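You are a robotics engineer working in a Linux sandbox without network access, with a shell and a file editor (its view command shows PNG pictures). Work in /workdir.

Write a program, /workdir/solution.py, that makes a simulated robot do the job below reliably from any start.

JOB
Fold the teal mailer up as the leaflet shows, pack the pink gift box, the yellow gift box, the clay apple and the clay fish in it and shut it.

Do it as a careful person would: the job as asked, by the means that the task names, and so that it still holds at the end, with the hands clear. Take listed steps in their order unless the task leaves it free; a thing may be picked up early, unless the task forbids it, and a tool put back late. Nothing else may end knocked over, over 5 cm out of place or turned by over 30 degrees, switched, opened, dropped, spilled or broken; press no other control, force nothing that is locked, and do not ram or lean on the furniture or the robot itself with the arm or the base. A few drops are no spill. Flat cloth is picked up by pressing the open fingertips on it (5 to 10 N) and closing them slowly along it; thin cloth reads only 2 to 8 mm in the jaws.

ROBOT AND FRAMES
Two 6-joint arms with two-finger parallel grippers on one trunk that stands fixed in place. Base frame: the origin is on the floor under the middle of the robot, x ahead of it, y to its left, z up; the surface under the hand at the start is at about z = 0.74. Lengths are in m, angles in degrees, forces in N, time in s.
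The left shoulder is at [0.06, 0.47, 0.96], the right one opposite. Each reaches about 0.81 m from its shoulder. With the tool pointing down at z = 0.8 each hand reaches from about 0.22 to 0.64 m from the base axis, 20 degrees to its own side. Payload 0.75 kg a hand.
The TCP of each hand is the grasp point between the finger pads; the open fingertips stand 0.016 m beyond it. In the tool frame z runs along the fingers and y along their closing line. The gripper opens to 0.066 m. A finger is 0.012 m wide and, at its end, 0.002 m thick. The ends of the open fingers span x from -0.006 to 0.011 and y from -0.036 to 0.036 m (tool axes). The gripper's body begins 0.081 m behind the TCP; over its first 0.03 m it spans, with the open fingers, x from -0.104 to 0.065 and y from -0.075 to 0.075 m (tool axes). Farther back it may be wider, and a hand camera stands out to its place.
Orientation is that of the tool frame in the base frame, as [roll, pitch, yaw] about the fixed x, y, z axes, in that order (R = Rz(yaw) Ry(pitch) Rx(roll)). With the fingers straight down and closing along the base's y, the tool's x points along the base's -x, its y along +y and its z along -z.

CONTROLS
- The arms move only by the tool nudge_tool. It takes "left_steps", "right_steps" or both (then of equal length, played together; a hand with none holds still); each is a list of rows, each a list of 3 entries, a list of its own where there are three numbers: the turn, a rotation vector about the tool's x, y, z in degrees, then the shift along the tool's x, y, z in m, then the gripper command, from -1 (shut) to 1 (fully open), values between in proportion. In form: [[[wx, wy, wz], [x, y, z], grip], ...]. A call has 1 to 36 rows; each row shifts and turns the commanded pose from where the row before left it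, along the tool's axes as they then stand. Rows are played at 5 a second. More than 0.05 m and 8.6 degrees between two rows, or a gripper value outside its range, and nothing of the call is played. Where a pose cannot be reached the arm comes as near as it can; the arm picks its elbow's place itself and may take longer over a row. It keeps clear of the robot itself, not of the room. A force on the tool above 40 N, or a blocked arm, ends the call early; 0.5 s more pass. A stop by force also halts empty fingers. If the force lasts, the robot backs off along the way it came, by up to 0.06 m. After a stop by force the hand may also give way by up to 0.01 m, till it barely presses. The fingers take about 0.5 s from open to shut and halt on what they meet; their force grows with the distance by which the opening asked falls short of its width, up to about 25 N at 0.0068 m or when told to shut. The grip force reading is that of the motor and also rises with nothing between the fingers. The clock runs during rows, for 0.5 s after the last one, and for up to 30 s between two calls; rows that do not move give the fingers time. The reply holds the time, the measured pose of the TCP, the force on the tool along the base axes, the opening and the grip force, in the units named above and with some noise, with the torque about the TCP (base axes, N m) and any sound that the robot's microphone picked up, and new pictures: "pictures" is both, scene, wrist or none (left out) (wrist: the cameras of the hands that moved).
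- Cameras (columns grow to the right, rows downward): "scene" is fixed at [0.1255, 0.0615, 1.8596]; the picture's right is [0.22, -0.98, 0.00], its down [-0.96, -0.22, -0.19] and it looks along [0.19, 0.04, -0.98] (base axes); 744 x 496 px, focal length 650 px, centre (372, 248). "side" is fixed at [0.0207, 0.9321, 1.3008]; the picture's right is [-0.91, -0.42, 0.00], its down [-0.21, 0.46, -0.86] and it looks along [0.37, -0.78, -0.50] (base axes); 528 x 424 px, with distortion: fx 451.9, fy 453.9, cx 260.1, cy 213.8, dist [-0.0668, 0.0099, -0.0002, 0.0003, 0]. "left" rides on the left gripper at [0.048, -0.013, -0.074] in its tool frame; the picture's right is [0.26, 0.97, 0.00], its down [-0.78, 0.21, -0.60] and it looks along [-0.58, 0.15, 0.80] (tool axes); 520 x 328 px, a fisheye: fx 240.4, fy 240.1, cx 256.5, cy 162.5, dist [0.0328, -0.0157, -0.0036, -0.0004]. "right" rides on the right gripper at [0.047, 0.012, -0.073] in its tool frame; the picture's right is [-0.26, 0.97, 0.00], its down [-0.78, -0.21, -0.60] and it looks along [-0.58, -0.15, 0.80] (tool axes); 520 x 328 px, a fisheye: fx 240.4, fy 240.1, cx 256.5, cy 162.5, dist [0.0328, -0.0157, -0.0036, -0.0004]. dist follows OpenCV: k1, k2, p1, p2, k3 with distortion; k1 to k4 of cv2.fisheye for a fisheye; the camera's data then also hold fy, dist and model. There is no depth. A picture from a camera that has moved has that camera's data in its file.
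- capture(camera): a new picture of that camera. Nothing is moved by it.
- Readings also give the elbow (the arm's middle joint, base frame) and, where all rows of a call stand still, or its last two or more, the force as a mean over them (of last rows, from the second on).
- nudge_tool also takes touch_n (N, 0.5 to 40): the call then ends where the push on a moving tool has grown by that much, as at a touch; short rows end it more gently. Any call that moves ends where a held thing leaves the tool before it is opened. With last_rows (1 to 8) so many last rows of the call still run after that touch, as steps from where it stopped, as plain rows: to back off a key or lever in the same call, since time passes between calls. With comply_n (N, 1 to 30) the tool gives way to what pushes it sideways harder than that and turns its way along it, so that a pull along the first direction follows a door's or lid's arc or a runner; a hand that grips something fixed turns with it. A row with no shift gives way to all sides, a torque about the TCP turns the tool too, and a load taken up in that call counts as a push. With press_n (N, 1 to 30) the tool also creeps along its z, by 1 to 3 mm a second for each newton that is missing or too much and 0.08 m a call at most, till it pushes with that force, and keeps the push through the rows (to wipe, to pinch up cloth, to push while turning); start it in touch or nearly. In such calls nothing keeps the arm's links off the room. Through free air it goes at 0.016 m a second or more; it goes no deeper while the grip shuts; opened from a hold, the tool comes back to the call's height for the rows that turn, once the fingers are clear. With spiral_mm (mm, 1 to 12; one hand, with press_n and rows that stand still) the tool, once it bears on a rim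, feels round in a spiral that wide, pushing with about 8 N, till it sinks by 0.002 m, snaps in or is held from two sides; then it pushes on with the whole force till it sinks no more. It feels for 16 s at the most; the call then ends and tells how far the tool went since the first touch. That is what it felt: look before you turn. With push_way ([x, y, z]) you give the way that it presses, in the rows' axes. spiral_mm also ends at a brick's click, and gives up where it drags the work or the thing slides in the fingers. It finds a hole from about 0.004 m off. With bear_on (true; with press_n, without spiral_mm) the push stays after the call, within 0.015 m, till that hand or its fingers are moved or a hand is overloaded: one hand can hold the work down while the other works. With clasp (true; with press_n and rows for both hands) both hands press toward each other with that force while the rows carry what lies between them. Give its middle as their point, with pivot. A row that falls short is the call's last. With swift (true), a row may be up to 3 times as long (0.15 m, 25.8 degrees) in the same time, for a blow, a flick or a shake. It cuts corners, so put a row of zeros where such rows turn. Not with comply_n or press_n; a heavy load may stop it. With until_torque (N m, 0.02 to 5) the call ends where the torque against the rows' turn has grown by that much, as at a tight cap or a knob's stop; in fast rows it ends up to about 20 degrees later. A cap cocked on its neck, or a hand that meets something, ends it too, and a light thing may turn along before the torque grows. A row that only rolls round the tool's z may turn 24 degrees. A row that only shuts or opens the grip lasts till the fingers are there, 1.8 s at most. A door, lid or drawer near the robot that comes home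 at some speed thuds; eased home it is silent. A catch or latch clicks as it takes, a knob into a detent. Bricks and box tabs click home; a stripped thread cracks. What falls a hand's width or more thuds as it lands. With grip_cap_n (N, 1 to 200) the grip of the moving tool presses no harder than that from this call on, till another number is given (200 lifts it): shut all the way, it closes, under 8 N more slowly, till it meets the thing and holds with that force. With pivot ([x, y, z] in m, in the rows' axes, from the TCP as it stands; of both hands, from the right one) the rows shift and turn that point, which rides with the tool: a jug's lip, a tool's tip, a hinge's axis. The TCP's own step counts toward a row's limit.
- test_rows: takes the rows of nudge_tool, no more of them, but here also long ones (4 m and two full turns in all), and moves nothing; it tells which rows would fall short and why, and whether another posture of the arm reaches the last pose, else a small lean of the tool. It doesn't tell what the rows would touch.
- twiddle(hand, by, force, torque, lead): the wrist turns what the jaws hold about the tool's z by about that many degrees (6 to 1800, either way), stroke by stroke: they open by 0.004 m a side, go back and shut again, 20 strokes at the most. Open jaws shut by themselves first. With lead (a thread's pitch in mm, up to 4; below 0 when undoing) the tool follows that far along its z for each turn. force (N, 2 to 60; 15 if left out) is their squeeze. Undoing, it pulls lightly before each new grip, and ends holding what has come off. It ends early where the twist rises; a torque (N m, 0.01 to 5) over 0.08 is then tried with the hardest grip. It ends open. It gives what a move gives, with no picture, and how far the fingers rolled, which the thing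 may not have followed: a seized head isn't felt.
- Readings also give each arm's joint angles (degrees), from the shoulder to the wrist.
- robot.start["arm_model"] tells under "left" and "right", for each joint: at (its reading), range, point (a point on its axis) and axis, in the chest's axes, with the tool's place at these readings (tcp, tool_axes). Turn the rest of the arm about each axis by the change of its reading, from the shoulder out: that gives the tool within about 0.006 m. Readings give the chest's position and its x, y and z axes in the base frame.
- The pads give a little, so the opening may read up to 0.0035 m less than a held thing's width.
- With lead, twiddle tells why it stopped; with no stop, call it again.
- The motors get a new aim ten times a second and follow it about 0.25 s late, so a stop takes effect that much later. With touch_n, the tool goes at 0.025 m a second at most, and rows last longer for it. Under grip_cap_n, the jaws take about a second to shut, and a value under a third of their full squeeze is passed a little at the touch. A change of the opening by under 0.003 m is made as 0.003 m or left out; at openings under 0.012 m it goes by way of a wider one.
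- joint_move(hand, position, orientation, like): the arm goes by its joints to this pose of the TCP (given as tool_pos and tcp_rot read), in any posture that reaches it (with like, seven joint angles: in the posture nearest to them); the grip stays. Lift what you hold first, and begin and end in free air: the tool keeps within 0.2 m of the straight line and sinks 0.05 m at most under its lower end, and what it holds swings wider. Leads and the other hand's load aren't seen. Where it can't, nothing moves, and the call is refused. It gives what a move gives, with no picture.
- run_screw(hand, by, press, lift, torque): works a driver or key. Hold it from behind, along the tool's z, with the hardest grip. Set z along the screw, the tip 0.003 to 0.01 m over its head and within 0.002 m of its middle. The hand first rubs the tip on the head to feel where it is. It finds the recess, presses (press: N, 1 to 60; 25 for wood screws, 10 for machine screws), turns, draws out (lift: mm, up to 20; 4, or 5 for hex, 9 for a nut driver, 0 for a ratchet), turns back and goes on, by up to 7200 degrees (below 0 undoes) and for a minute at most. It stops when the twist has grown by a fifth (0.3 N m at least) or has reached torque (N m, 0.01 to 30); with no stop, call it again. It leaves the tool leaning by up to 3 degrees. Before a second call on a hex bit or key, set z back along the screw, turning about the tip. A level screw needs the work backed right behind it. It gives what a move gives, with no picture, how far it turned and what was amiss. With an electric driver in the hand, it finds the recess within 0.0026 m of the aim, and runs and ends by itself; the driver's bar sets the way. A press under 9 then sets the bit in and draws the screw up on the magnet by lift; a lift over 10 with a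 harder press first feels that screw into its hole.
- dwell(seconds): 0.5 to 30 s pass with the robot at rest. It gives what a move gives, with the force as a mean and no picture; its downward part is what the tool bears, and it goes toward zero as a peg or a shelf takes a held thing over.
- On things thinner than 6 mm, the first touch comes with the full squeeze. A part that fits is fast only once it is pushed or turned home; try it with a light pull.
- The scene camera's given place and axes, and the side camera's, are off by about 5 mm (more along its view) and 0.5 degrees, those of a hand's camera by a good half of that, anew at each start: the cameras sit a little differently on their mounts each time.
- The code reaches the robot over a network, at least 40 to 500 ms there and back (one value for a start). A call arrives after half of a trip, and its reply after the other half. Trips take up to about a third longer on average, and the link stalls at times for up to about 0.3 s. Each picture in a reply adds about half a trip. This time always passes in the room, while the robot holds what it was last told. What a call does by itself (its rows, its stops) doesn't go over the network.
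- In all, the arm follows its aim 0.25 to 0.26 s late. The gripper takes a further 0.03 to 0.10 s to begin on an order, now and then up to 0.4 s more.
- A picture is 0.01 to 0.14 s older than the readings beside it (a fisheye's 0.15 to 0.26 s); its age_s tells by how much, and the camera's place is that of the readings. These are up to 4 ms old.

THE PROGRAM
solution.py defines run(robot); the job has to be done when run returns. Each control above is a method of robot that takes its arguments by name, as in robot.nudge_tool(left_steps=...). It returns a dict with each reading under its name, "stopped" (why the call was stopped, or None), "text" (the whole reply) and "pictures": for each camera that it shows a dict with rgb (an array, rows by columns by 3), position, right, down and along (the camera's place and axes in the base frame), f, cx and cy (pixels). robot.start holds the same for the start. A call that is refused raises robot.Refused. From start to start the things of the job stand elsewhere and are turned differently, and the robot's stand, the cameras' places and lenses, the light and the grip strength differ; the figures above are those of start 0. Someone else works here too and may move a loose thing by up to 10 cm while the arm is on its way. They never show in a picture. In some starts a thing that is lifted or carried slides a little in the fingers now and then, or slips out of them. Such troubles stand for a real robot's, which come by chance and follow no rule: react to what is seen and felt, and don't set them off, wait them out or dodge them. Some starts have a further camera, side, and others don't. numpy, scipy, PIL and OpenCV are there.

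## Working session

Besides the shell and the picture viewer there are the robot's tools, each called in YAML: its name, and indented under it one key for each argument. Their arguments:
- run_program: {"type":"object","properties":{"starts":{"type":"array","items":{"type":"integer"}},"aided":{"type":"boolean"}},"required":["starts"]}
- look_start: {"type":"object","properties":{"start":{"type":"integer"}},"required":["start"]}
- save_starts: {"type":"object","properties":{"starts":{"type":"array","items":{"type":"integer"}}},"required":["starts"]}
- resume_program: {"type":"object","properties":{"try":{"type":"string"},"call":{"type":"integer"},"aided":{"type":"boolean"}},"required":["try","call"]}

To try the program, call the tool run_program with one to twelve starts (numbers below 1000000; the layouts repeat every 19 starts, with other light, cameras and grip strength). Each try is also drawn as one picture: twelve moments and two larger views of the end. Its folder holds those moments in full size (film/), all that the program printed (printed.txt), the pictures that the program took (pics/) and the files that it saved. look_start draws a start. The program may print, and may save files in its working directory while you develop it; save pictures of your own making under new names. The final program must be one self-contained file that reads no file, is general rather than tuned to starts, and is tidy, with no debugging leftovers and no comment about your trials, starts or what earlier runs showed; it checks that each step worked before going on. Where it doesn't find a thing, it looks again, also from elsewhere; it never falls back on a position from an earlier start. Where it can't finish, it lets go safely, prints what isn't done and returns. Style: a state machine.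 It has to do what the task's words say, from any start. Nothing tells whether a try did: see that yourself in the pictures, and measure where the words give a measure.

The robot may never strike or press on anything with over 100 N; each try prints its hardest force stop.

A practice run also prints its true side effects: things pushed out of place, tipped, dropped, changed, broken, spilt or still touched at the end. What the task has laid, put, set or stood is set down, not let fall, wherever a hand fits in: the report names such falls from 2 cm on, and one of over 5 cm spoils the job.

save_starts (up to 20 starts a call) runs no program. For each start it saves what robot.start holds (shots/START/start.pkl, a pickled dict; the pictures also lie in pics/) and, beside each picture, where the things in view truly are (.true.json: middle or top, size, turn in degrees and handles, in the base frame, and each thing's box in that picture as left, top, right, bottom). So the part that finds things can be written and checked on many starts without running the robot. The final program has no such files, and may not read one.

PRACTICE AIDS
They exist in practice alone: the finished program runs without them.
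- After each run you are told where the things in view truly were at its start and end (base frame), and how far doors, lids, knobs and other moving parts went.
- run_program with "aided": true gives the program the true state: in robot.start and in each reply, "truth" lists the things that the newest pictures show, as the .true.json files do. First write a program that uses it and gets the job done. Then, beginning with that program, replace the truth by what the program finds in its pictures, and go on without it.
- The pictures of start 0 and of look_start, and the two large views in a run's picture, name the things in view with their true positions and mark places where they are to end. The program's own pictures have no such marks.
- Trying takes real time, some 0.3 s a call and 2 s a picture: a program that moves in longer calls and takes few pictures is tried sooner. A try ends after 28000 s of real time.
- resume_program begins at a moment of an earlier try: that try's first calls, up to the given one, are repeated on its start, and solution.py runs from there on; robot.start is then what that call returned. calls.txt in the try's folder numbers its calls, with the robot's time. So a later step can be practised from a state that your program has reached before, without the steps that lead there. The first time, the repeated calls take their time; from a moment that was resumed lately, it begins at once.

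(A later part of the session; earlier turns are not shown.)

run_program:
  starts: [310,307,262,263,311,312,313,314]
  aided: true

```text
start 310: the program ran to its end; ended at 1636 s after 670 calls; force stops 1, the hardest at 42 N; side effects: none; picture: runs/096_start310/film.png
truly, at the start (base frame, m): teal mailer middle [0.36, 0.018, 0.741], turned -139.0 degrees; pink gift box middle [0.324, -0.384, 0.749], turned 55.0 degrees; teal mailer inside top [0.362, 0.015, 0.743], turned -139.0 degrees; yellow gift box middle [0.267, -0.26, 0.749], turned 118.0 degrees; clay apple middle [0.24, 0.298, 0.749], turned 139.0 degrees; clay fish middle [0.27, 0.205, 0.75], turned -94.0 degrees; teal mailer right lid wing middle [0.397, -0.183, 0.741], turned to 0.0 degrees (shut 90.0, open 0.0); teal mailer front wall middle [0.302, 0.085, 0.741], turned to 0.0 degrees (shut 90.0, open 0.0); teal mailer left front ear middle [0.39, 0.16, 0.741], turned to -0.0 degrees (shut 90.0, open 0.0); teal mailer right back ear middle [0.329, -0.123, 0.741], turned to 0.0 degrees (shut 90.0, open 0.0); teal mailer lid middle [0.475, -0.114, 0.741], turned to -0.0 degrees (shut 90.0, open 0.0); teal mailer tuck flap middle [0.529, -0.177, 0.741], turned to -0.0 degrees (shut 90.0, open 0.0); teal mailer left outer wall middle [0.453, 0.099, 0.741], turned to -0.0 degrees (shut 90.0, open 0.0); teal mailer back wall middle [0.418, -0.048, 0.741], turned to -0.0 degrees (shut 90.0, open 0.0); teal mailer left wall top middle [0.478, 0.121, 0.741], turned to 0.0 degrees (shut 90.0, open 0.0); teal mailer right front ear middle [0.215, 0.008, 0.741], turned to -0.0 degrees (shut 90.0, open 0.0)
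truly, at the end (base frame, m): teal mailer middle [0.42, 0.01, 0.741], turned -68.0 degrees; pink gift box middle [0.457, -0.01, 0.752], turned -160.0 degrees; teal mailer inside top [0.423, 0.012, 0.743], turned -68.0 degrees; yellow gift box middle [0.412, -0.021, 0.752], turned -161.0 degrees; clay apple middle [0.437, 0.056, 0.752], turned -2.0 degrees; clay fish middle [0.389, 0.043, 0.753], turned 102.0 degrees; teal mailer left wall top middle [0.386, 0.094, 0.801], turned to 76.0 degrees (shut 90.0, open 0.0); teal mailer left outer wall middle [0.385, 0.097, 0.771], turned to 89.7 degrees (shut 90.0, open 0.0); teal mailer left back ear middle [0.416, 0.106, 0.769], turned to 89.5 degrees (shut 90.0, open 0.0); teal mailer left inner wall middle [0.388, 0.09, 0.773], turned to 103.1 degrees (shut 90.0, open 0.0); teal mailer left lid wing middle [0.391, 0.082, 0.777], turned to 103.1 degrees (shut 90.0, open 0.0); teal mailer left front ear middle [0.355, 0.082, 0.77], turned to 89.5 degrees (shut 90.0, open 0.0); teal mailer right wall top middle [0.453, -0.074, 0.801], turned to 76.2 degrees (shut 90.0, open 0.0); teal mailer right front ear middle [0.422, -0.086, 0.77], turned to 89.5 degrees (shut 90.0, open 0.0); teal mailer right outer wall middle [0.454, -0.077, 0.771], turned to 89.7 degrees (shut 90.0, open 0.0); teal mailer right inner wall middle [0.452, -0.07, 0.773], turned to 102.9 degrees (shut 90.0, open 0.0)
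truly, parts that move: teal mailer right lid wing turns from 90 (shut) to 0 (open) degrees: 0 at the start, -15.8 to 172 on the way, 103.1 at the end; teal mailer front wall turns from 90 (shut) to 0 (open) degrees: 0 at the start, 0 to 141.5 on the way, 89.4 at the end; teal mailer left front ear turns from 90 (shut) to 0 (open) degrees: -0 at the start, -14.1 to 143.4 on the way, 89.5 at the end; teal mailer right back ear turns from 90 (shut) to 0 (open) degrees: 0 at the start, -1.2 to 148.9 on the way, 89.5 at the end; teal mailer lid turns from 90 (shut) to 0 (open) degrees: -0 at the start, -23.3 to 91.5 on the way, 91.5 at the end; teal mailer tuck flap turns from 90 (shut) to 0 (open) degrees: -0 at the start, -0 to 115.7 on the way, 88 at the end; teal mailer left outer wall turns from 90 (shut) to 0 (open) degrees: -0 at the start, -0 to 90.4 on the way, 89.7 at the end; teal mailer back wall turns from 90 (shut) to 0 (open) degrees: -0 at the start, -0.3 to 91.3 on the way, 90.8 at the end

start 307: the program ran to its end; ended at 1513 s after 559 calls; force stops 0; side effects: none; picture: runs/096_start307/film.png
truly, at the start (base frame, m): teal mailer middle [0.373, 0.16, 0.741], turned -148.0 degrees; pink gift box middle [0.254, -0.17, 0.749], turned -65.0 degrees; teal mailer inside top [0.375, 0.156, 0.743], turned -148.0 degrees; yellow gift box middle [0.418, -0.205, 0.749], turned 73.0 degrees; clay apple middle [0.268, 0.448, 0.749], turned 15.0 degrees; clay fish middle [0.536, 0.398, 0.75], turned -1.0 degrees; teal mailer right back ear middle [0.32, 0.025, 0.741], turned to 0.0 degrees (shut 90.0, open 0.0); teal mailer right wall top middle [0.241, 0.078, 0.741], turned to 0.0 degrees (shut 90.0, open 0.0); teal mailer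 right outer wall middle [0.269, 0.095, 0.741], turned to -0.0 degrees (shut 90.0, open 0.0); teal mailer right inner wall middle [0.213, 0.061, 0.741], turned to 0.0 degrees (shut 90.0, open 0.0); teal mailer right lid wing middle [0.377, -0.045, 0.741], turned to 0.0 degrees (shut 90.0, open 0.0); teal mailer back wall middle [0.42, 0.084, 0.741], turned to -0.0 degrees (shut 90.0, open 0.0); teal mailer right front ear middle [0.229, 0.173, 0.741], turned to -0.0 degrees (shut 90.0, open 0.0); teal mailer lid middle [0.465, 0.01, 0.741], turned to -0.0 degrees (shut 90.0, open 0.0); teal mailer tuck flap middle [0.509, -0.061, 0.741], turned to -0.0 degrees (shut 90.0, open 0.0); teal mailer front wall middle [0.327, 0.235, 0.741], turned to 0.0 degrees (shut 90.0, open 0.0)
truly, at the end (base frame, m): teal mailer middle [0.41, 0.0, 0.741], turned -79.0 degrees; pink gift box middle [0.448, -0.033, 0.752], turned 12.0 degrees; teal mailer inside top [0.414, 0.0, 0.743], turned -79.0 degrees; yellow gift box middle [0.398, -0.029, 0.752], turned -169.0 degrees; clay apple middle [0.431, 0.038, 0.752], turned -150.0 degrees; clay fish middle [0.382, 0.034, 0.753], turned -81.0 degrees; teal mailer left wall top middle [0.393, 0.088, 0.8], turned to 93.3 degrees (shut 90.0, open 0.0); teal mailer right wall top middle [0.427, -0.089, 0.801], turned to 84.1 degrees (shut 90.0, open 0.0); teal mailer left outer wall middle [0.392, 0.092, 0.771], turned to 89.5 degrees (shut 90.0, open 0.0); teal mailer right front ear middle [0.394, -0.095, 0.77], turned to 89.5 degrees (shut 90.0, open 0.0); teal mailer left inner wall middle [0.394, 0.085, 0.771], turned to 86.0 degrees (shut 90.0, open 0.0); teal mailer left back ear middle [0.425, 0.094, 0.769], turned to 89.5 degrees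 (shut 90.0, open 0.0); teal mailer left front ear middle [0.36, 0.082, 0.77], turned to 89.5 degrees (shut 90.0, open 0.0); teal mailer left lid wing middle [0.396, 0.075, 0.777], turned to 103.2 degrees (shut 90.0, open 0.0); teal mailer right outer wall middle [0.427, -0.092, 0.771], turned to 89.6 degrees (shut 90.0, open 0.0); teal mailer right inner wall middle [0.426, -0.085, 0.772], turned to 95.2 degrees (shut 90.0, open 0.0)
truly, parts that move: teal mailer right back ear turns from 90 (shut) to 0 (open) degrees: 0 at the start, -1.2 to 153.3 on the way, 89.5 at the end; teal mailer right wall top turns from 90 (shut) to 0 (open) degrees: 0 at the start, 0 to 112.3 on the way, 84.1 at the end; teal mailer right outer wall turns from 90 (shut) to 0 (open) degrees: -0 at the start, -0 to 89.9 on the way, 89.6 at the end; teal mailer right inner wall turns from 90 (shut) to 0 (open) degrees: 0 at the start, 0 to 106.6 on the way, 95.2 at the end; teal mailer right lid wing turns from 90 (shut) to 0 (open) degrees: 0 at the start, -14.1 to 172 on the way, 102.9 at the end; teal mailer back wall turns from 90 (shut) to 0 (open) degrees: -0 at the start, -0.3 to 91.3 on the way, 90.9 at the end; teal mailer right front ear turns from 90 (shut) to 0 (open) degrees: -0 at the start, -16.4 to 145.5 on the way, 89.5 at the end; teal mailer lid turns from 90 (shut) to 0 (open) degrees: -0 at the start, -23.7 to 91.4 on the way, 91.4 at the end

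start 262: the program ran to its end; ended at 1631 s after 575 calls; force stops 0; side effects: none; picture: runs/096_start262/film.png
truly, at the start (base frame, m): teal mailer middle [0.324, 0.02, 0.741], turned -108.0 degrees; pink gift box middle [0.319, -0.263, 0.749], turned -15.0 degrees; teal mailer inside top [0.328, 0.019, 0.743], turned -108.0 degrees; yellow gift box middle [0.422, -0.23, 0.749], turned -157.0 degrees; clay apple middle [0.462, 0.417, 0.749], turned 20.0 degrees; clay fish middle [0.333, 0.384, 0.75], turned 164.0 degrees; teal mailer right back ear middle [0.372, -0.117, 0.741], turned to 0.0 degrees (shut 90.0, open 0.0); teal mailer right outer wall middle [0.287, -0.097, 0.741], turned to -0.0 degrees (shut 90.0, open 0.0); teal mailer left inner wall middle [0.38, 0.199, 0.741], turned to 0.0 degrees (shut 90.0, open 0.0); teal mailer right wall top middle [0.277, -0.129, 0.741], turned to 0.0 degrees (shut 90.0, open 0.0); teal mailer left wall top middle [0.371, 0.169, 0.741], turned to 0.0 degrees (shut 90.0, open 0.0); teal mailer right inner wall middle [0.267, -0.159, 0.741], turned to 0.0 degrees (shut 90.0, open 0.0); teal mailer left front ear middle [0.275, 0.157, 0.741], turned to -0.0 degrees (shut 90.0, open 0.0); teal mailer left outer wall middle [0.361, 0.137, 0.741], turned to -0.0 degrees (shut 90.0, open 0.0); teal mailer back wall middle [0.408, -0.007, 0.741], turned to -0.0 degrees (shut 90.0, open 0.0); teal mailer right lid wing middle [0.461, -0.132, 0.741], turned to 0.0 degrees (shut 90.0, open 0.0)
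truly, at the end (base frame, m): teal mailer middle [0.402, 0.0, 0.741], turned -81.0 degrees; pink gift box middle [0.433, -0.029, 0.752], turned -172.0 degrees; teal mailer inside top [0.406, 0.001, 0.743], turned -81.0 degrees; yellow gift box middle [0.388, -0.03, 0.752], turned 7.0 degrees; clay apple middle [0.427, 0.042, 0.752], turned -14.0 degrees; clay fish middle [0.378, 0.036, 0.753], turned -84.0 degrees; teal mailer left wall top middle [0.388, 0.089, 0.801], turned to 87.9 degrees (shut 90.0, open 0.0); teal mailer right wall top middle [0.417, -0.089, 0.801], turned to 84.6 degrees (shut 90.0, open 0.0); teal mailer left outer wall middle [0.387, 0.092, 0.771], turned to 89.5 degrees (shut 90.0, open 0.0); teal mailer left inner wall middle [0.388, 0.085, 0.772], turned to 91.4 degrees (shut 90.0, open 0.0); teal mailer left front ear middle [0.355, 0.084, 0.77], turned to 89.5 degrees (shut 90.0, open 0.0); teal mailer left back ear middle [0.42, 0.094, 0.769], turned to 89.5 degrees (shut 90.0, open 0.0); teal mailer right front ear middle [0.384, -0.094, 0.77], turned to 89.5 degrees (shut 90.0, open 0.0); teal mailer left lid wing middle [0.39, 0.076, 0.777], turned to 103.2 degrees (shut 90.0, open 0.0); teal mailer right outer wall middle [0.417, -0.092, 0.771], turned to 89.6 degrees (shut 90.0, open 0.0); teal mailer right inner wall middle [0.416, -0.085, 0.772], turned to 94.7 degrees (shut 90.0, open 0.0)
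truly, parts that move: teal mailer right back ear turns from 90 (shut) to 0 (open) degrees: 0 at the start, -1.2 to 152.7 on the way, 89.5 at the end; teal mailer right outer wall turns from 90 (shut) to 0 (open) degrees: -0 at the start, -0 to 90.3 on the way, 89.6 at the end; teal mailer left inner wall turns from 90 (shut) to 0 (open) degrees: 0 at the start, 0 to 111 on the way, 91.4 at the end; teal mailer right wall top turns from 90 (shut) to 0 (open) degrees: 0 at the start, 0 to 112.3 on the way, 84.6 at the end; teal mailer left wall top turns from 90 (shut) to 0 (open) degrees: 0 at the start, 0 to 94.4 on the way, 87.9 at the end; teal mailer right inner wall turns from 90 (shut) to 0 (open) degrees: 0 at the start, 0 to 109 on the way, 94.7 at the end; teal mailer left front ear turns from 90 (shut) to 0 (open) degrees: -0 at the start, -13.3 to 146.5 on the way, 89.5 at the end; teal mailer left outer wall turns from 90 (shut) to 0 (open) degrees: -0 at the start, -0.1 to 90.4 on the way, 89.5 at the end

start 263: the program ran to its end; ended at 1394 s after 566 calls; force stops 0; side effects: none; picture: runs/096_start263/film.png
truly, at the start (base frame, m): teal mailer middle [0.371, 0.041, 0.741], turned -53.0 degrees; pink gift box middle [0.325, -0.202, 0.749], turned -48.0 degrees; teal mailer inside top [0.375, 0.044, 0.743], turned -53.0 degrees; yellow gift box middle [0.449, -0.263, 0.749], turned 71.0 degrees; clay apple middle [0.441, 0.424, 0.749], turned -122.0 degrees; clay fish middle [0.401, 0.333, 0.75], turned -168.0 degrees; teal mailer left back ear middle [0.371, 0.186, 0.741], turned to 0.0 degrees (shut 90.0, open 0.0); teal mailer left wall top middle [0.278, 0.166, 0.741], turned to 0.0 degrees (shut 90.0, open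 0.0); teal mailer left inner wall middle [0.258, 0.192, 0.741], turned to 0.0 degrees (shut 90.0, open 0.0); teal mailer left outer wall middle [0.297, 0.139, 0.741], turned to -0.0 degrees (shut 90.0, open 0.0); teal mailer left lid wing middle [0.45, 0.23, 0.741], turned to 0.0 degrees (shut 90.0, open 0.0); teal mailer right front ear middle [0.371, -0.104, 0.741], turned to -0.0 degrees (shut 90.0, open 0.0); teal mailer front wall middle [0.301, -0.012, 0.741], turned to 0.0 degrees (shut 90.0, open 0.0); teal mailer back wall middle [0.442, 0.094, 0.741], turned to -0.0 degrees (shut 90.0, open 0.0); teal mailer right outer wall middle [0.445, -0.057, 0.741], turned to -0.0 degrees (shut 90.0, open 0.0); teal mailer right wall top middle [0.465, -0.083, 0.741], turned to 0.0 degrees (shut 90.0, open 0.0)
truly, at the end (base frame, m): teal mailer middle [0.409, -0.003, 0.741], turned -81.0 degrees; pink gift box middle [0.442, -0.035, 0.752], turned 8.0 degrees; teal mailer inside top [0.413, -0.003, 0.743], turned -81.0 degrees; yellow gift box middle [0.396, -0.035, 0.752], turned -173.0 degrees; clay apple middle [0.437, 0.035, 0.752], turned 159.0 degrees; clay fish middle [0.386, 0.03, 0.753], turned 95.0 degrees; teal mailer left wall top middle [0.394, 0.086, 0.801], turned to 87.9 degrees (shut 90.0, open 0.0); teal mailer right wall top middle [0.424, -0.092, 0.801], turned to 89.4 degrees (shut 90.0, open 0.0); teal mailer left outer wall middle [0.394, 0.089, 0.771], turned to 89.5 degrees (shut 90.0, open 0.0); teal mailer left front ear middle [0.362, 0.08, 0.77], turned to 89.5 degrees (shut 90.0, open 0.0); teal mailer left inner wall middle [0.395, 0.082, 0.772], turned to 91.4 degrees (shut 90.0, open 0.0); teal mailer right front ear middle [0.391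, -0.098, 0.77], turned to 89.5 degrees (shut 90.0, open 0.0); teal mailer left back ear middle [0.426, 0.091, 0.769], turned to 89.5 degrees (shut 90.0, open 0.0); teal mailer left lid wing middle [0.397, 0.073, 0.777], turned to 103.2 degrees (shut 90.0, open 0.0); teal mailer right outer wall middle [0.424, -0.096, 0.771], turned to 89.5 degrees (shut 90.0, open 0.0); teal mailer right inner wall middle [0.423, -0.088, 0.772], turned to 89.9 degrees (shut 90.0, open 0.0)
truly, parts that move: teal mailer left back ear turns from 90 (shut) to 0 (open) degrees: 0 at the start, -6.8 to 150.7 on the way, 89.5 at the end; teal mailer left wall top turns from 90 (shut) to 0 (open) degrees: 0 at the start, 0 to 96.4 on the way, 87.9 at the end; teal mailer left inner wall turns from 90 (shut) to 0 (open) degrees: 0 at the start, 0 to 111.5 on the way, 91.4 at the end; teal mailer left outer wall turns from 90 (shut) to 0 (open) degrees: -0 at the start, -0.1 to 90.4 on the way, 89.5 at the end; teal mailer left lid wing turns from 90 (shut) to 0 (open) degrees: 0 at the start, -6.5 to 172 on the way, 103.2 at the end; teal mailer right front ear turns from 90 (shut) to 0 (open) degrees: -0 at the start, -14.1 to 144.3 on the way, 89.5 at the end; teal mailer front wall turns from 90 (shut) to 0 (open) degrees: 0 at the start, 0 to 141.5 on the way, 89.4 at the end; teal mailer back wall turns from 90 (shut) to 0 (open) degrees: -0 at the start, -0.4 to 91.3 on the way, 90.8 at the end

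start 311: the program ran to its end; ended at 1403 s after 580 calls; force stops 0; side effects: none; picture: runs/096_start311/film.png
truly, at the start (base frame, m): teal mailer middle [0.31, -0.048, 0.741], turned -111.0 degrees; pink gift box middle [0.247, -0.35, 0.749], turned -124.0 degrees; teal mailer inside top [0.314, -0.049, 0.743], turned -111.0 degrees; yellow gift box middle [0.395, -0.297, 0.749], turned -45.0 degrees; clay apple middle [0.239, 0.18, 0.749], turned 50.0 degrees; clay fish middle [0.265, 0.28, 0.75], turned -119.0 degrees; teal mailer right lid wing middle [0.437, -0.209, 0.741], turned to 0.0 degrees (shut 90.0, open 0.0); teal mailer right back ear middle [0.349, -0.188, 0.741], turned to 0.0 degrees (shut 90.0, open 0.0); teal mailer left front ear middle [0.271, 0.092, 0.741], turned to -0.0 degrees (shut 90.0, open 0.0); teal mailer left outer wall middle [0.355, 0.067, 0.741], turned to -0.0 degrees (shut 90.0, open 0.0); teal mailer left wall top middle [0.367, 0.097, 0.741], turned to 0.0 degrees (shut 90.0, open 0.0); teal mailer front wall middle [0.228, -0.015, 0.741], turned to 0.0 degrees (shut 90.0, open 0.0); teal mailer left inner wall middle [0.379, 0.127, 0.741], turned to 0.0 degrees (shut 90.0, open 0.0); teal mailer lid middle [0.474, -0.112, 0.741], turned to -0.0 degrees (shut 90.0, open 0.0); teal mailer tuck flap middle [0.551, -0.142, 0.741], turned to -0.0 degrees (shut 90.0, open 0.0); teal mailer right inner wall middle [0.242, -0.223, 0.741], turned to 0.0 degrees (shut 90.0, open 0.0)
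truly, at the end (base frame, m): teal mailer middle [0.411, -0.002, 0.741], turned -84.0 degrees; pink gift box middle [0.444, -0.03, 0.752], turned 5.0 degrees; teal mailer inside top [0.415, -0.002, 0.743], turned -84.0 degrees; yellow gift box middle [0.395, -0.03, 0.752], turned 4.0 degrees; clay apple middle [0.441, 0.038, 0.752], turned -104.0 degrees; clay fish middle [0.393, 0.037, 0.753], turned 92.0 degrees; teal mailer left wall top middle [0.402, 0.088, 0.801], turned to 89.1 degrees (shut 90.0, open 0.0); teal mailer right wall top middle [0.421, -0.092, 0.8], turned to 91.8 degrees (shut 90.0, open 0.0); teal mailer left outer wall middle [0.402, 0.091, 0.771], turned to 89.5 degrees (shut 90.0, open 0.0); teal mailer right front ear middle [0.388, -0.095, 0.77], turned to 89.5 degrees (shut 90.0, open 0.0); teal mailer left front ear middle [0.369, 0.084, 0.77], turned to 89.5 degrees (shut 90.0, open 0.0); teal mailer left inner wall middle [0.403, 0.084, 0.772], turned to 90.2 degrees (shut 90.0, open 0.0); teal mailer right outer wall middle [0.421, -0.095, 0.771], turned to 89.6 degrees (shut 90.0, open 0.0); teal mailer left lid wing middle [0.404, 0.075, 0.777], turned to 103.1 degrees (shut 90.0, open 0.0); teal mailer left back ear middle [0.434, 0.091, 0.769], turned to 89.5 degrees (shut 90.0, open 0.0); teal mailer right inner wall middle [0.42, -0.088, 0.771], turned to 88.2 degrees (shut 90.0, open 0.0)
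truly, parts that move: teal mailer right lid wing turns from 90 (shut) to 0 (open) degrees: 0 at the start, -19.4 to 172 on the way, 102.8 at the end; teal mailer right back ear turns from 90 (shut) to 0 (open) degrees: 0 at the start, -1.2 to 150.3 on the way, 89.5 at the end; teal mailer left front ear turns from 90 (shut) to 0 (open) degrees: -0 at the start, -14.5 to 143.1 on the way, 89.5 at the end; teal mailer left outer wall turns from 90 (shut) to 0 (open) degrees: -0 at the start, -0.1 to 90.4 on the way, 89.5 at the end; teal mailer left wall top turns from 90 (shut) to 0 (open) degrees: 0 at the start, 0 to 96.7 on the way, 89.1 at the end; teal mailer front wall turns from 90 (shut) to 0 (open) degrees: 0 at the start, 0 to 141.7 on the way, 89.4 at the end; teal mailer left inner wall turns from 90 (shut) to 0 (open) degrees: 0 at the start, 0 to 110.7 on the way, 90.2 at the end; teal mailer lid turns from 90 (shut) to 0 (open) degrees: -0 at the start, -25.1 to 91.4 on the way, 91.4 at the end

start 312: the program ran to its end; ended at 1430 s after 594 calls; force stops 0; side effects: none; picture: runs/096_start312/film.png
truly, at the start (base frame, m): teal mailer middle [0.415, -0.021, 0.741], turned -23.0 degrees; pink gift box middle [0.422, -0.298, 0.749], turned 158.0 degrees; teal mailer inside top [0.416, -0.018, 0.743], turned -23.0 degrees; yellow gift box middle [0.63, -0.2, 0.749], turned 81.0 degrees; clay apple middle [0.31, 0.287, 0.749], turned -110.0 degrees; clay fish middle [0.316, 0.164, 0.75], turned -129.0 degrees; teal mailer left back ear middle [0.342, 0.104, 0.741], turned to 0.0 degrees (shut 90.0, open 0.0); teal mailer left lid wing middle [0.388, 0.182, 0.741], turned to 0.0 degrees (shut 90.0, open 0.0); teal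 mailer left outer wall middle [0.302, 0.027, 0.741], turned to -0.0 degrees (shut 90.0, open 0.0); teal mailer left wall top middle [0.271, 0.04, 0.741], turned to -0.0 degrees (shut 90.0, open 0.0); teal mailer left inner wall middle [0.242, 0.052, 0.741], turned to -0.0 degrees (shut 90.0, open 0.0); teal mailer back wall middle [0.449, 0.06, 0.741], turned to -0.0 degrees (shut 90.0, open 0.0); teal mailer lid middle [0.483, 0.14, 0.741], turned to -0.0 degrees (shut 90.0, open 0.0); teal mailer left front ear middle [0.274, -0.056, 0.741], turned to -0.0 degrees (shut 90.0, open 0.0); teal mailer tuck flap middle [0.516, 0.217, 0.741], turned to -0.0 degrees (shut 90.0, open 0.0); teal mailer front wall middle [0.38, -0.102, 0.741], turned to 0.0 degrees (shut 90.0, open 0.0)
truly, at the end (base frame, m): teal mailer middle [0.417, 0.001, 0.741], turned -77.0 degrees; pink gift box middle [0.451, -0.023, 0.752], turned -166.0 degrees; teal mailer inside top [0.421, 0.002, 0.743], turned -77.0 degrees; yellow gift box middle [0.404, -0.029, 0.752], turned -168.0 degrees; clay apple middle [0.442, 0.043, 0.752], turned 133.0 degrees; clay fish middle [0.393, 0.035, 0.753], turned 97.0 degrees; teal mailer left wall top middle [0.396, 0.089, 0.801], turned to 82.1 degrees (shut 90.0, open 0.0); teal mailer left outer wall middle [0.396, 0.092, 0.771], turned to 89.6 degrees (shut 90.0, open 0.0); teal mailer right wall top middle [0.439, -0.087, 0.801], turned to 86.5 degrees (shut 90.0, open 0.0); teal mailer left inner wall middle [0.397, 0.085, 0.772], turned to 97.2 degrees (shut 90.0, open 0.0); teal mailer left back ear middle [0.428, 0.096, 0.769], turned to 89.5 degrees (shut 90.0, open 0.0); teal mailer left front ear middle [0.364, 0.081, 0.77], turned to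 89.5 degrees (shut 90.0, open 0.0); teal mailer right front ear middle [0.406, -0.094, 0.77], turned to 89.5 degrees (shut 90.0, open 0.0); teal mailer left lid wing middle [0.4, 0.076, 0.777], turned to 103.2 degrees (shut 90.0, open 0.0); teal mailer right outer wall middle [0.439, -0.09, 0.771], turned to 89.5 degrees (shut 90.0, open 0.0); teal mailer right inner wall middle [0.438, -0.083, 0.772], turned to 92.8 degrees (shut 90.0, open 0.0)
truly, parts that move: teal mailer left back ear turns from 90 (shut) to 0 (open) degrees: 0 at the start, -7 to 153.6 on the way, 89.5 at the end; teal mailer left lid wing turns from 90 (shut) to 0 (open) degrees: 0 at the start, -5.4 to 172 on the way, 103.2 at the end; teal mailer left outer wall turns from 90 (shut) to 0 (open) degrees: -0 at the start, -0 to 90.4 on the way, 89.6 at the end; teal mailer left wall top turns from 90 (shut) to 0 (open) degrees: -0 at the start, -0 to 97.4 on the way, 82.1 at the end; teal mailer left inner wall turns from 90 (shut) to 0 (open) degrees: -0 at the start, -0 to 109.8 on the way, 97.2 at the end; teal mailer back wall turns from 90 (shut) to 0 (open) degrees: -0 at the start, -0.4 to 91.3 on the way, 90.8 at the end; teal mailer lid turns from 90 (shut) to 0 (open) degrees: -0 at the start, -22.3 to 91.5 on the way, 91.5 at the end; teal mailer left front ear turns from 90 (shut) to 0 (open) degrees: -0 at the start, -13.8 to 142.8 on the way, 89.5 at the end

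start 313: the program ran to its end; ended at 1443 s after 589 calls; force stops 0; side effects: none; picture: runs/096_start313/film.png
truly, at the start (base frame, m): teal mailer middle [0.38, -0.007, 0.741], turned 170.0 degrees; pink gift box middle [0.381, -0.416, 0.749], turned -94.0 degrees; teal mailer inside top [0.38, -0.011, 0.743], turned 170.0 degrees; yellow gift box middle [0.562, -0.183, 0.749], turned -11.0 degrees; clay apple middle [0.405, 0.289, 0.749], turned -147.0 degrees; clay fish middle [0.532, 0.198, 0.75], turned -173.0 degrees; teal mailer right front ear middle [0.281, 0.098, 0.741], turned to -0.0 degrees (shut 90.0, open 0.0); teal mailer front wall middle [0.395, 0.079, 0.741], turned to 0.0 degrees (shut 90.0, open 0.0); teal mailer right outer wall middle [0.259, 0.013, 0.741], turned to -0.0 degrees (shut 90.0, open 0.0); teal mailer right wall top middle [0.227, 0.019, 0.741], turned to -0.0 degrees (shut 90.0, open 0.0); teal mailer right inner wall middle [0.195, 0.025, 0.741], turned to -0.0 degrees (shut 90.0, open 0.0); teal mailer left front ear middle [0.51, 0.059, 0.741], turned to -0.0 degrees (shut 90.0, open 0.0); teal mailer lid middle [0.35, -0.18, 0.741], turned to -0.0 degrees (shut 90.0, open 0.0); teal mailer right lid wing middle [0.248, -0.164, 0.741], turned to 0.0 degrees (shut 90.0, open 0.0); teal mailer tuck flap middle [0.336, -0.262, 0.741], turned to -0.0 degrees (shut 90.0, open 0.0); teal mailer right back ear middle [0.251, -0.074, 0.741], turned to 0.0 degrees (shut 90.0, open 0.0)
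truly, at the end (base frame, m): teal mailer middle [0.406, -0.005, 0.741], turned -80.0 degrees; pink gift box middle [0.439, -0.03, 0.752], turned 9.0 degrees; teal mailer inside top [0.409, -0.004, 0.743], turned -80.0 degrees; yellow gift box middle [0.395, -0.034, 0.752], turned 9.0 degrees; clay apple middle [0.43, 0.037, 0.752], turned 96.0 degrees; clay fish middle [0.384, 0.031, 0.753], turned 95.0 degrees; teal mailer left wall top middle [0.39, 0.084, 0.801], turned to 89.8 degrees (shut 90.0, open 0.0); teal mailer right wall top middle [0.421, -0.094, 0.801], turned to 85.7 degrees (shut 90.0, open 0.0); teal mailer left outer wall middle [0.39, 0.088, 0.771], turned to 89.5 degrees (shut 90.0, open 0.0); teal mailer right front ear middle [0.388, -0.099, 0.77], turned to 89.5 degrees (shut 90.0, open 0.0); teal mailer left inner wall middle [0.391, 0.081, 0.772], turned to 89.5 degrees (shut 90.0, open 0.0); teal mailer left back ear middle [0.422, 0.09, 0.769], turned to 89.5 degrees (shut 90.0, open 0.0); teal mailer left front ear middle [0.358, 0.079, 0.77], turned to 89.5 degrees (shut 90.0, open 0.0); teal mailer left lid wing middle [0.393, 0.071, 0.777], turned to 103.2 degrees (shut 90.0, open 0.0); teal mailer right outer wall middle [0.421, -0.097, 0.771], turned to 89.5 degrees (shut 90.0, open 0.0); teal mailer right inner wall middle [0.42, -0.09, 0.772], turned to 93.6 degrees (shut 90.0, open 0.0)
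truly, parts that move: teal mailer right front ear turns from 90 (shut) to 0 (open) degrees: -0 at the start, -12.6 to 142 on the way, 89.5 at the end; teal mailer front wall turns from 90 (shut) to 0 (open) degrees: 0 at the start, 0 to 140.8 on the way, 89.5 at the end; teal mailer right outer wall turns from 90 (shut) to 0 (open) degrees: -0 at the start, -0 to 89.9 on the way, 89.5 at the end; teal mailer right wall top turns from 90 (shut) to 0 (open) degrees: -0 at the start, -0 to 113.4 on the way, 85.7 at the end; teal mailer right inner wall turns from 90 (shut) to 0 (open) degrees: -0 at the start, -0 to 107.4 on the way, 93.6 at the end; teal mailer left front ear turns from 90 (shut) to 0 (open) degrees: -0 at the start, -12.6 to 148.1 on the way, 89.5 at the end; teal mailer lid turns from 90 (shut) to 0 (open) degrees: -0 at the start, -22.4 to 91.5 on the way, 91.5 at the end; teal mailer right lid wing turns from 90 (shut) to 0 (open) degrees: 0 at the start, -16.5 to 172 on the way, 102.8 at the end

start 314: the program ran to its end; ended at 1403 s after 568 calls; force stops 0; side effects: none; picture: runs/096_start314/film.png
truly, at the start (base frame, m): teal mailer middle [0.314, -0.118, 0.741], turned -111.0 degrees; pink gift box middle [0.31, -0.484, 0.749], turned -121.0 degrees; teal mailer inside top [0.318, -0.119, 0.743], turned -111.0 degrees; yellow gift box middle [0.462, -0.36, 0.749], turned -48.0 degrees; clay apple middle [0.441, 0.187, 0.749], turned 59.0 degrees; clay fish middle [0.343, 0.286, 0.75], turned 96.0 degrees; teal mailer left inner wall middle [0.382, 0.058, 0.741], turned to 0.0 degrees (shut 90.0, open 0.0); teal mailer left wall top middle [0.37, 0.028, 0.741], turned to 0.0 degrees (shut 90.0, open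 0.0); teal mailer left outer wall middle [0.359, -0.003, 0.741], turned to -0.0 degrees (shut 90.0, open 0.0); teal mailer left front ear middle [0.275, 0.022, 0.741], turned to -0.0 degrees (shut 90.0, open 0.0); teal mailer left back ear middle [0.437, -0.041, 0.741], turned to 0.0 degrees (shut 90.0, open 0.0); teal mailer right lid wing middle [0.441, -0.278, 0.741], turned to 0.0 degrees (shut 90.0, open 0.0); teal mailer right back ear middle [0.353, -0.257, 0.741], turned to 0.0 degrees (shut 90.0, open 0.0); teal mailer front wall middle [0.232, -0.086, 0.741], turned to 0.0 degrees (shut 90.0, open 0.0); teal mailer right inner wall middle [0.246, -0.293, 0.741], turned to 0.0 degrees (shut 90.0, open 0.0); teal mailer back wall middle [0.397, -0.15, 0.741], turned to -0.0 degrees (shut 90.0, open 0.0)
truly, at the end (base frame, m): teal mailer middle [0.412, -0.006, 0.741], turned -79.0 degrees; pink gift box middle [0.444, -0.034, 0.752], turned 11.0 degrees; teal mailer inside top [0.416, -0.005, 0.743], turned -79.0 degrees; yellow gift box middle [0.397, -0.036, 0.752], turned 11.0 degrees; clay apple middle [0.436, 0.036, 0.752], turned -43.0 degrees; clay fish middle [0.388, 0.029, 0.753], turned -83.0 degrees; teal mailer left wall top middle [0.395, 0.083, 0.801], turned to 88.9 degrees (shut 90.0, open 0.0); teal mailer right wall top middle [0.429, -0.094, 0.801], turned to 90.0 degrees (shut 90.0, open 0.0); teal mailer left outer wall middle [0.394, 0.086, 0.771], turned to 89.5 degrees (shut 90.0, open 0.0); teal mailer left inner wall middle [0.396, 0.079, 0.772], turned to 90.4 degrees (shut 90.0, open 0.0); teal mailer left back ear middle [0.427, 0.089, 0.769], turned to 89.5 degrees (shut 90.0, open 0.0); teal mailer left front ear middle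 [0.362, 0.077, 0.77], turned to 89.5 degrees (shut 90.0, open 0.0); teal mailer left lid wing middle [0.398, 0.07, 0.777], turned to 103.2 degrees (shut 90.0, open 0.0); teal mailer right outer wall middle [0.43, -0.098, 0.771], turned to 89.5 degrees (shut 90.0, open 0.0); teal mailer right inner wall middle [0.428, -0.091, 0.771], turned to 89.3 degrees (shut 90.0, open 0.0); teal mailer right lid wing middle [0.427, -0.081, 0.777], turned to 102.9 degrees (shut 90.0, open 0.0)
truly, parts that move: teal mailer left inner wall turns from 90 (shut) to 0 (open) degrees: 0 at the start, 0 to 111.4 on the way, 90.4 at the end; teal mailer left wall top turns from 90 (shut) to 0 (open) degrees: 0 at the start, 0 to 101.6 on the way, 88.9 at the end; teal mailer left outer wall turns from 90 (shut) to 0 (open) degrees: -0 at the start, -0.1 to 90.4 on the way, 89.5 at the end; teal mailer left front ear turns from 90 (shut) to 0 (open) degrees: -0 at the start, -13.1 to 144.5 on the way, 89.5 at the end; teal mailer left back ear turns from 90 (shut) to 0 (open) degrees: 0 at the start, -6.2 to 152.4 on the way, 89.5 at the end; teal mailer right lid wing turns from 90 (shut) to 0 (open) degrees: 0 at the start, -15.5 to 172 on the way, 102.9 at the end; teal mailer right back ear turns from 90 (shut) to 0 (open) degrees: 0 at the start, -1.2 to 151.2 on the way, 89.5 at the end; teal mailer front wall turns from 90 (shut) to 0 (open) degrees: 0 at the start, 0 to 141.1 on the way, 89.4 at the end
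```

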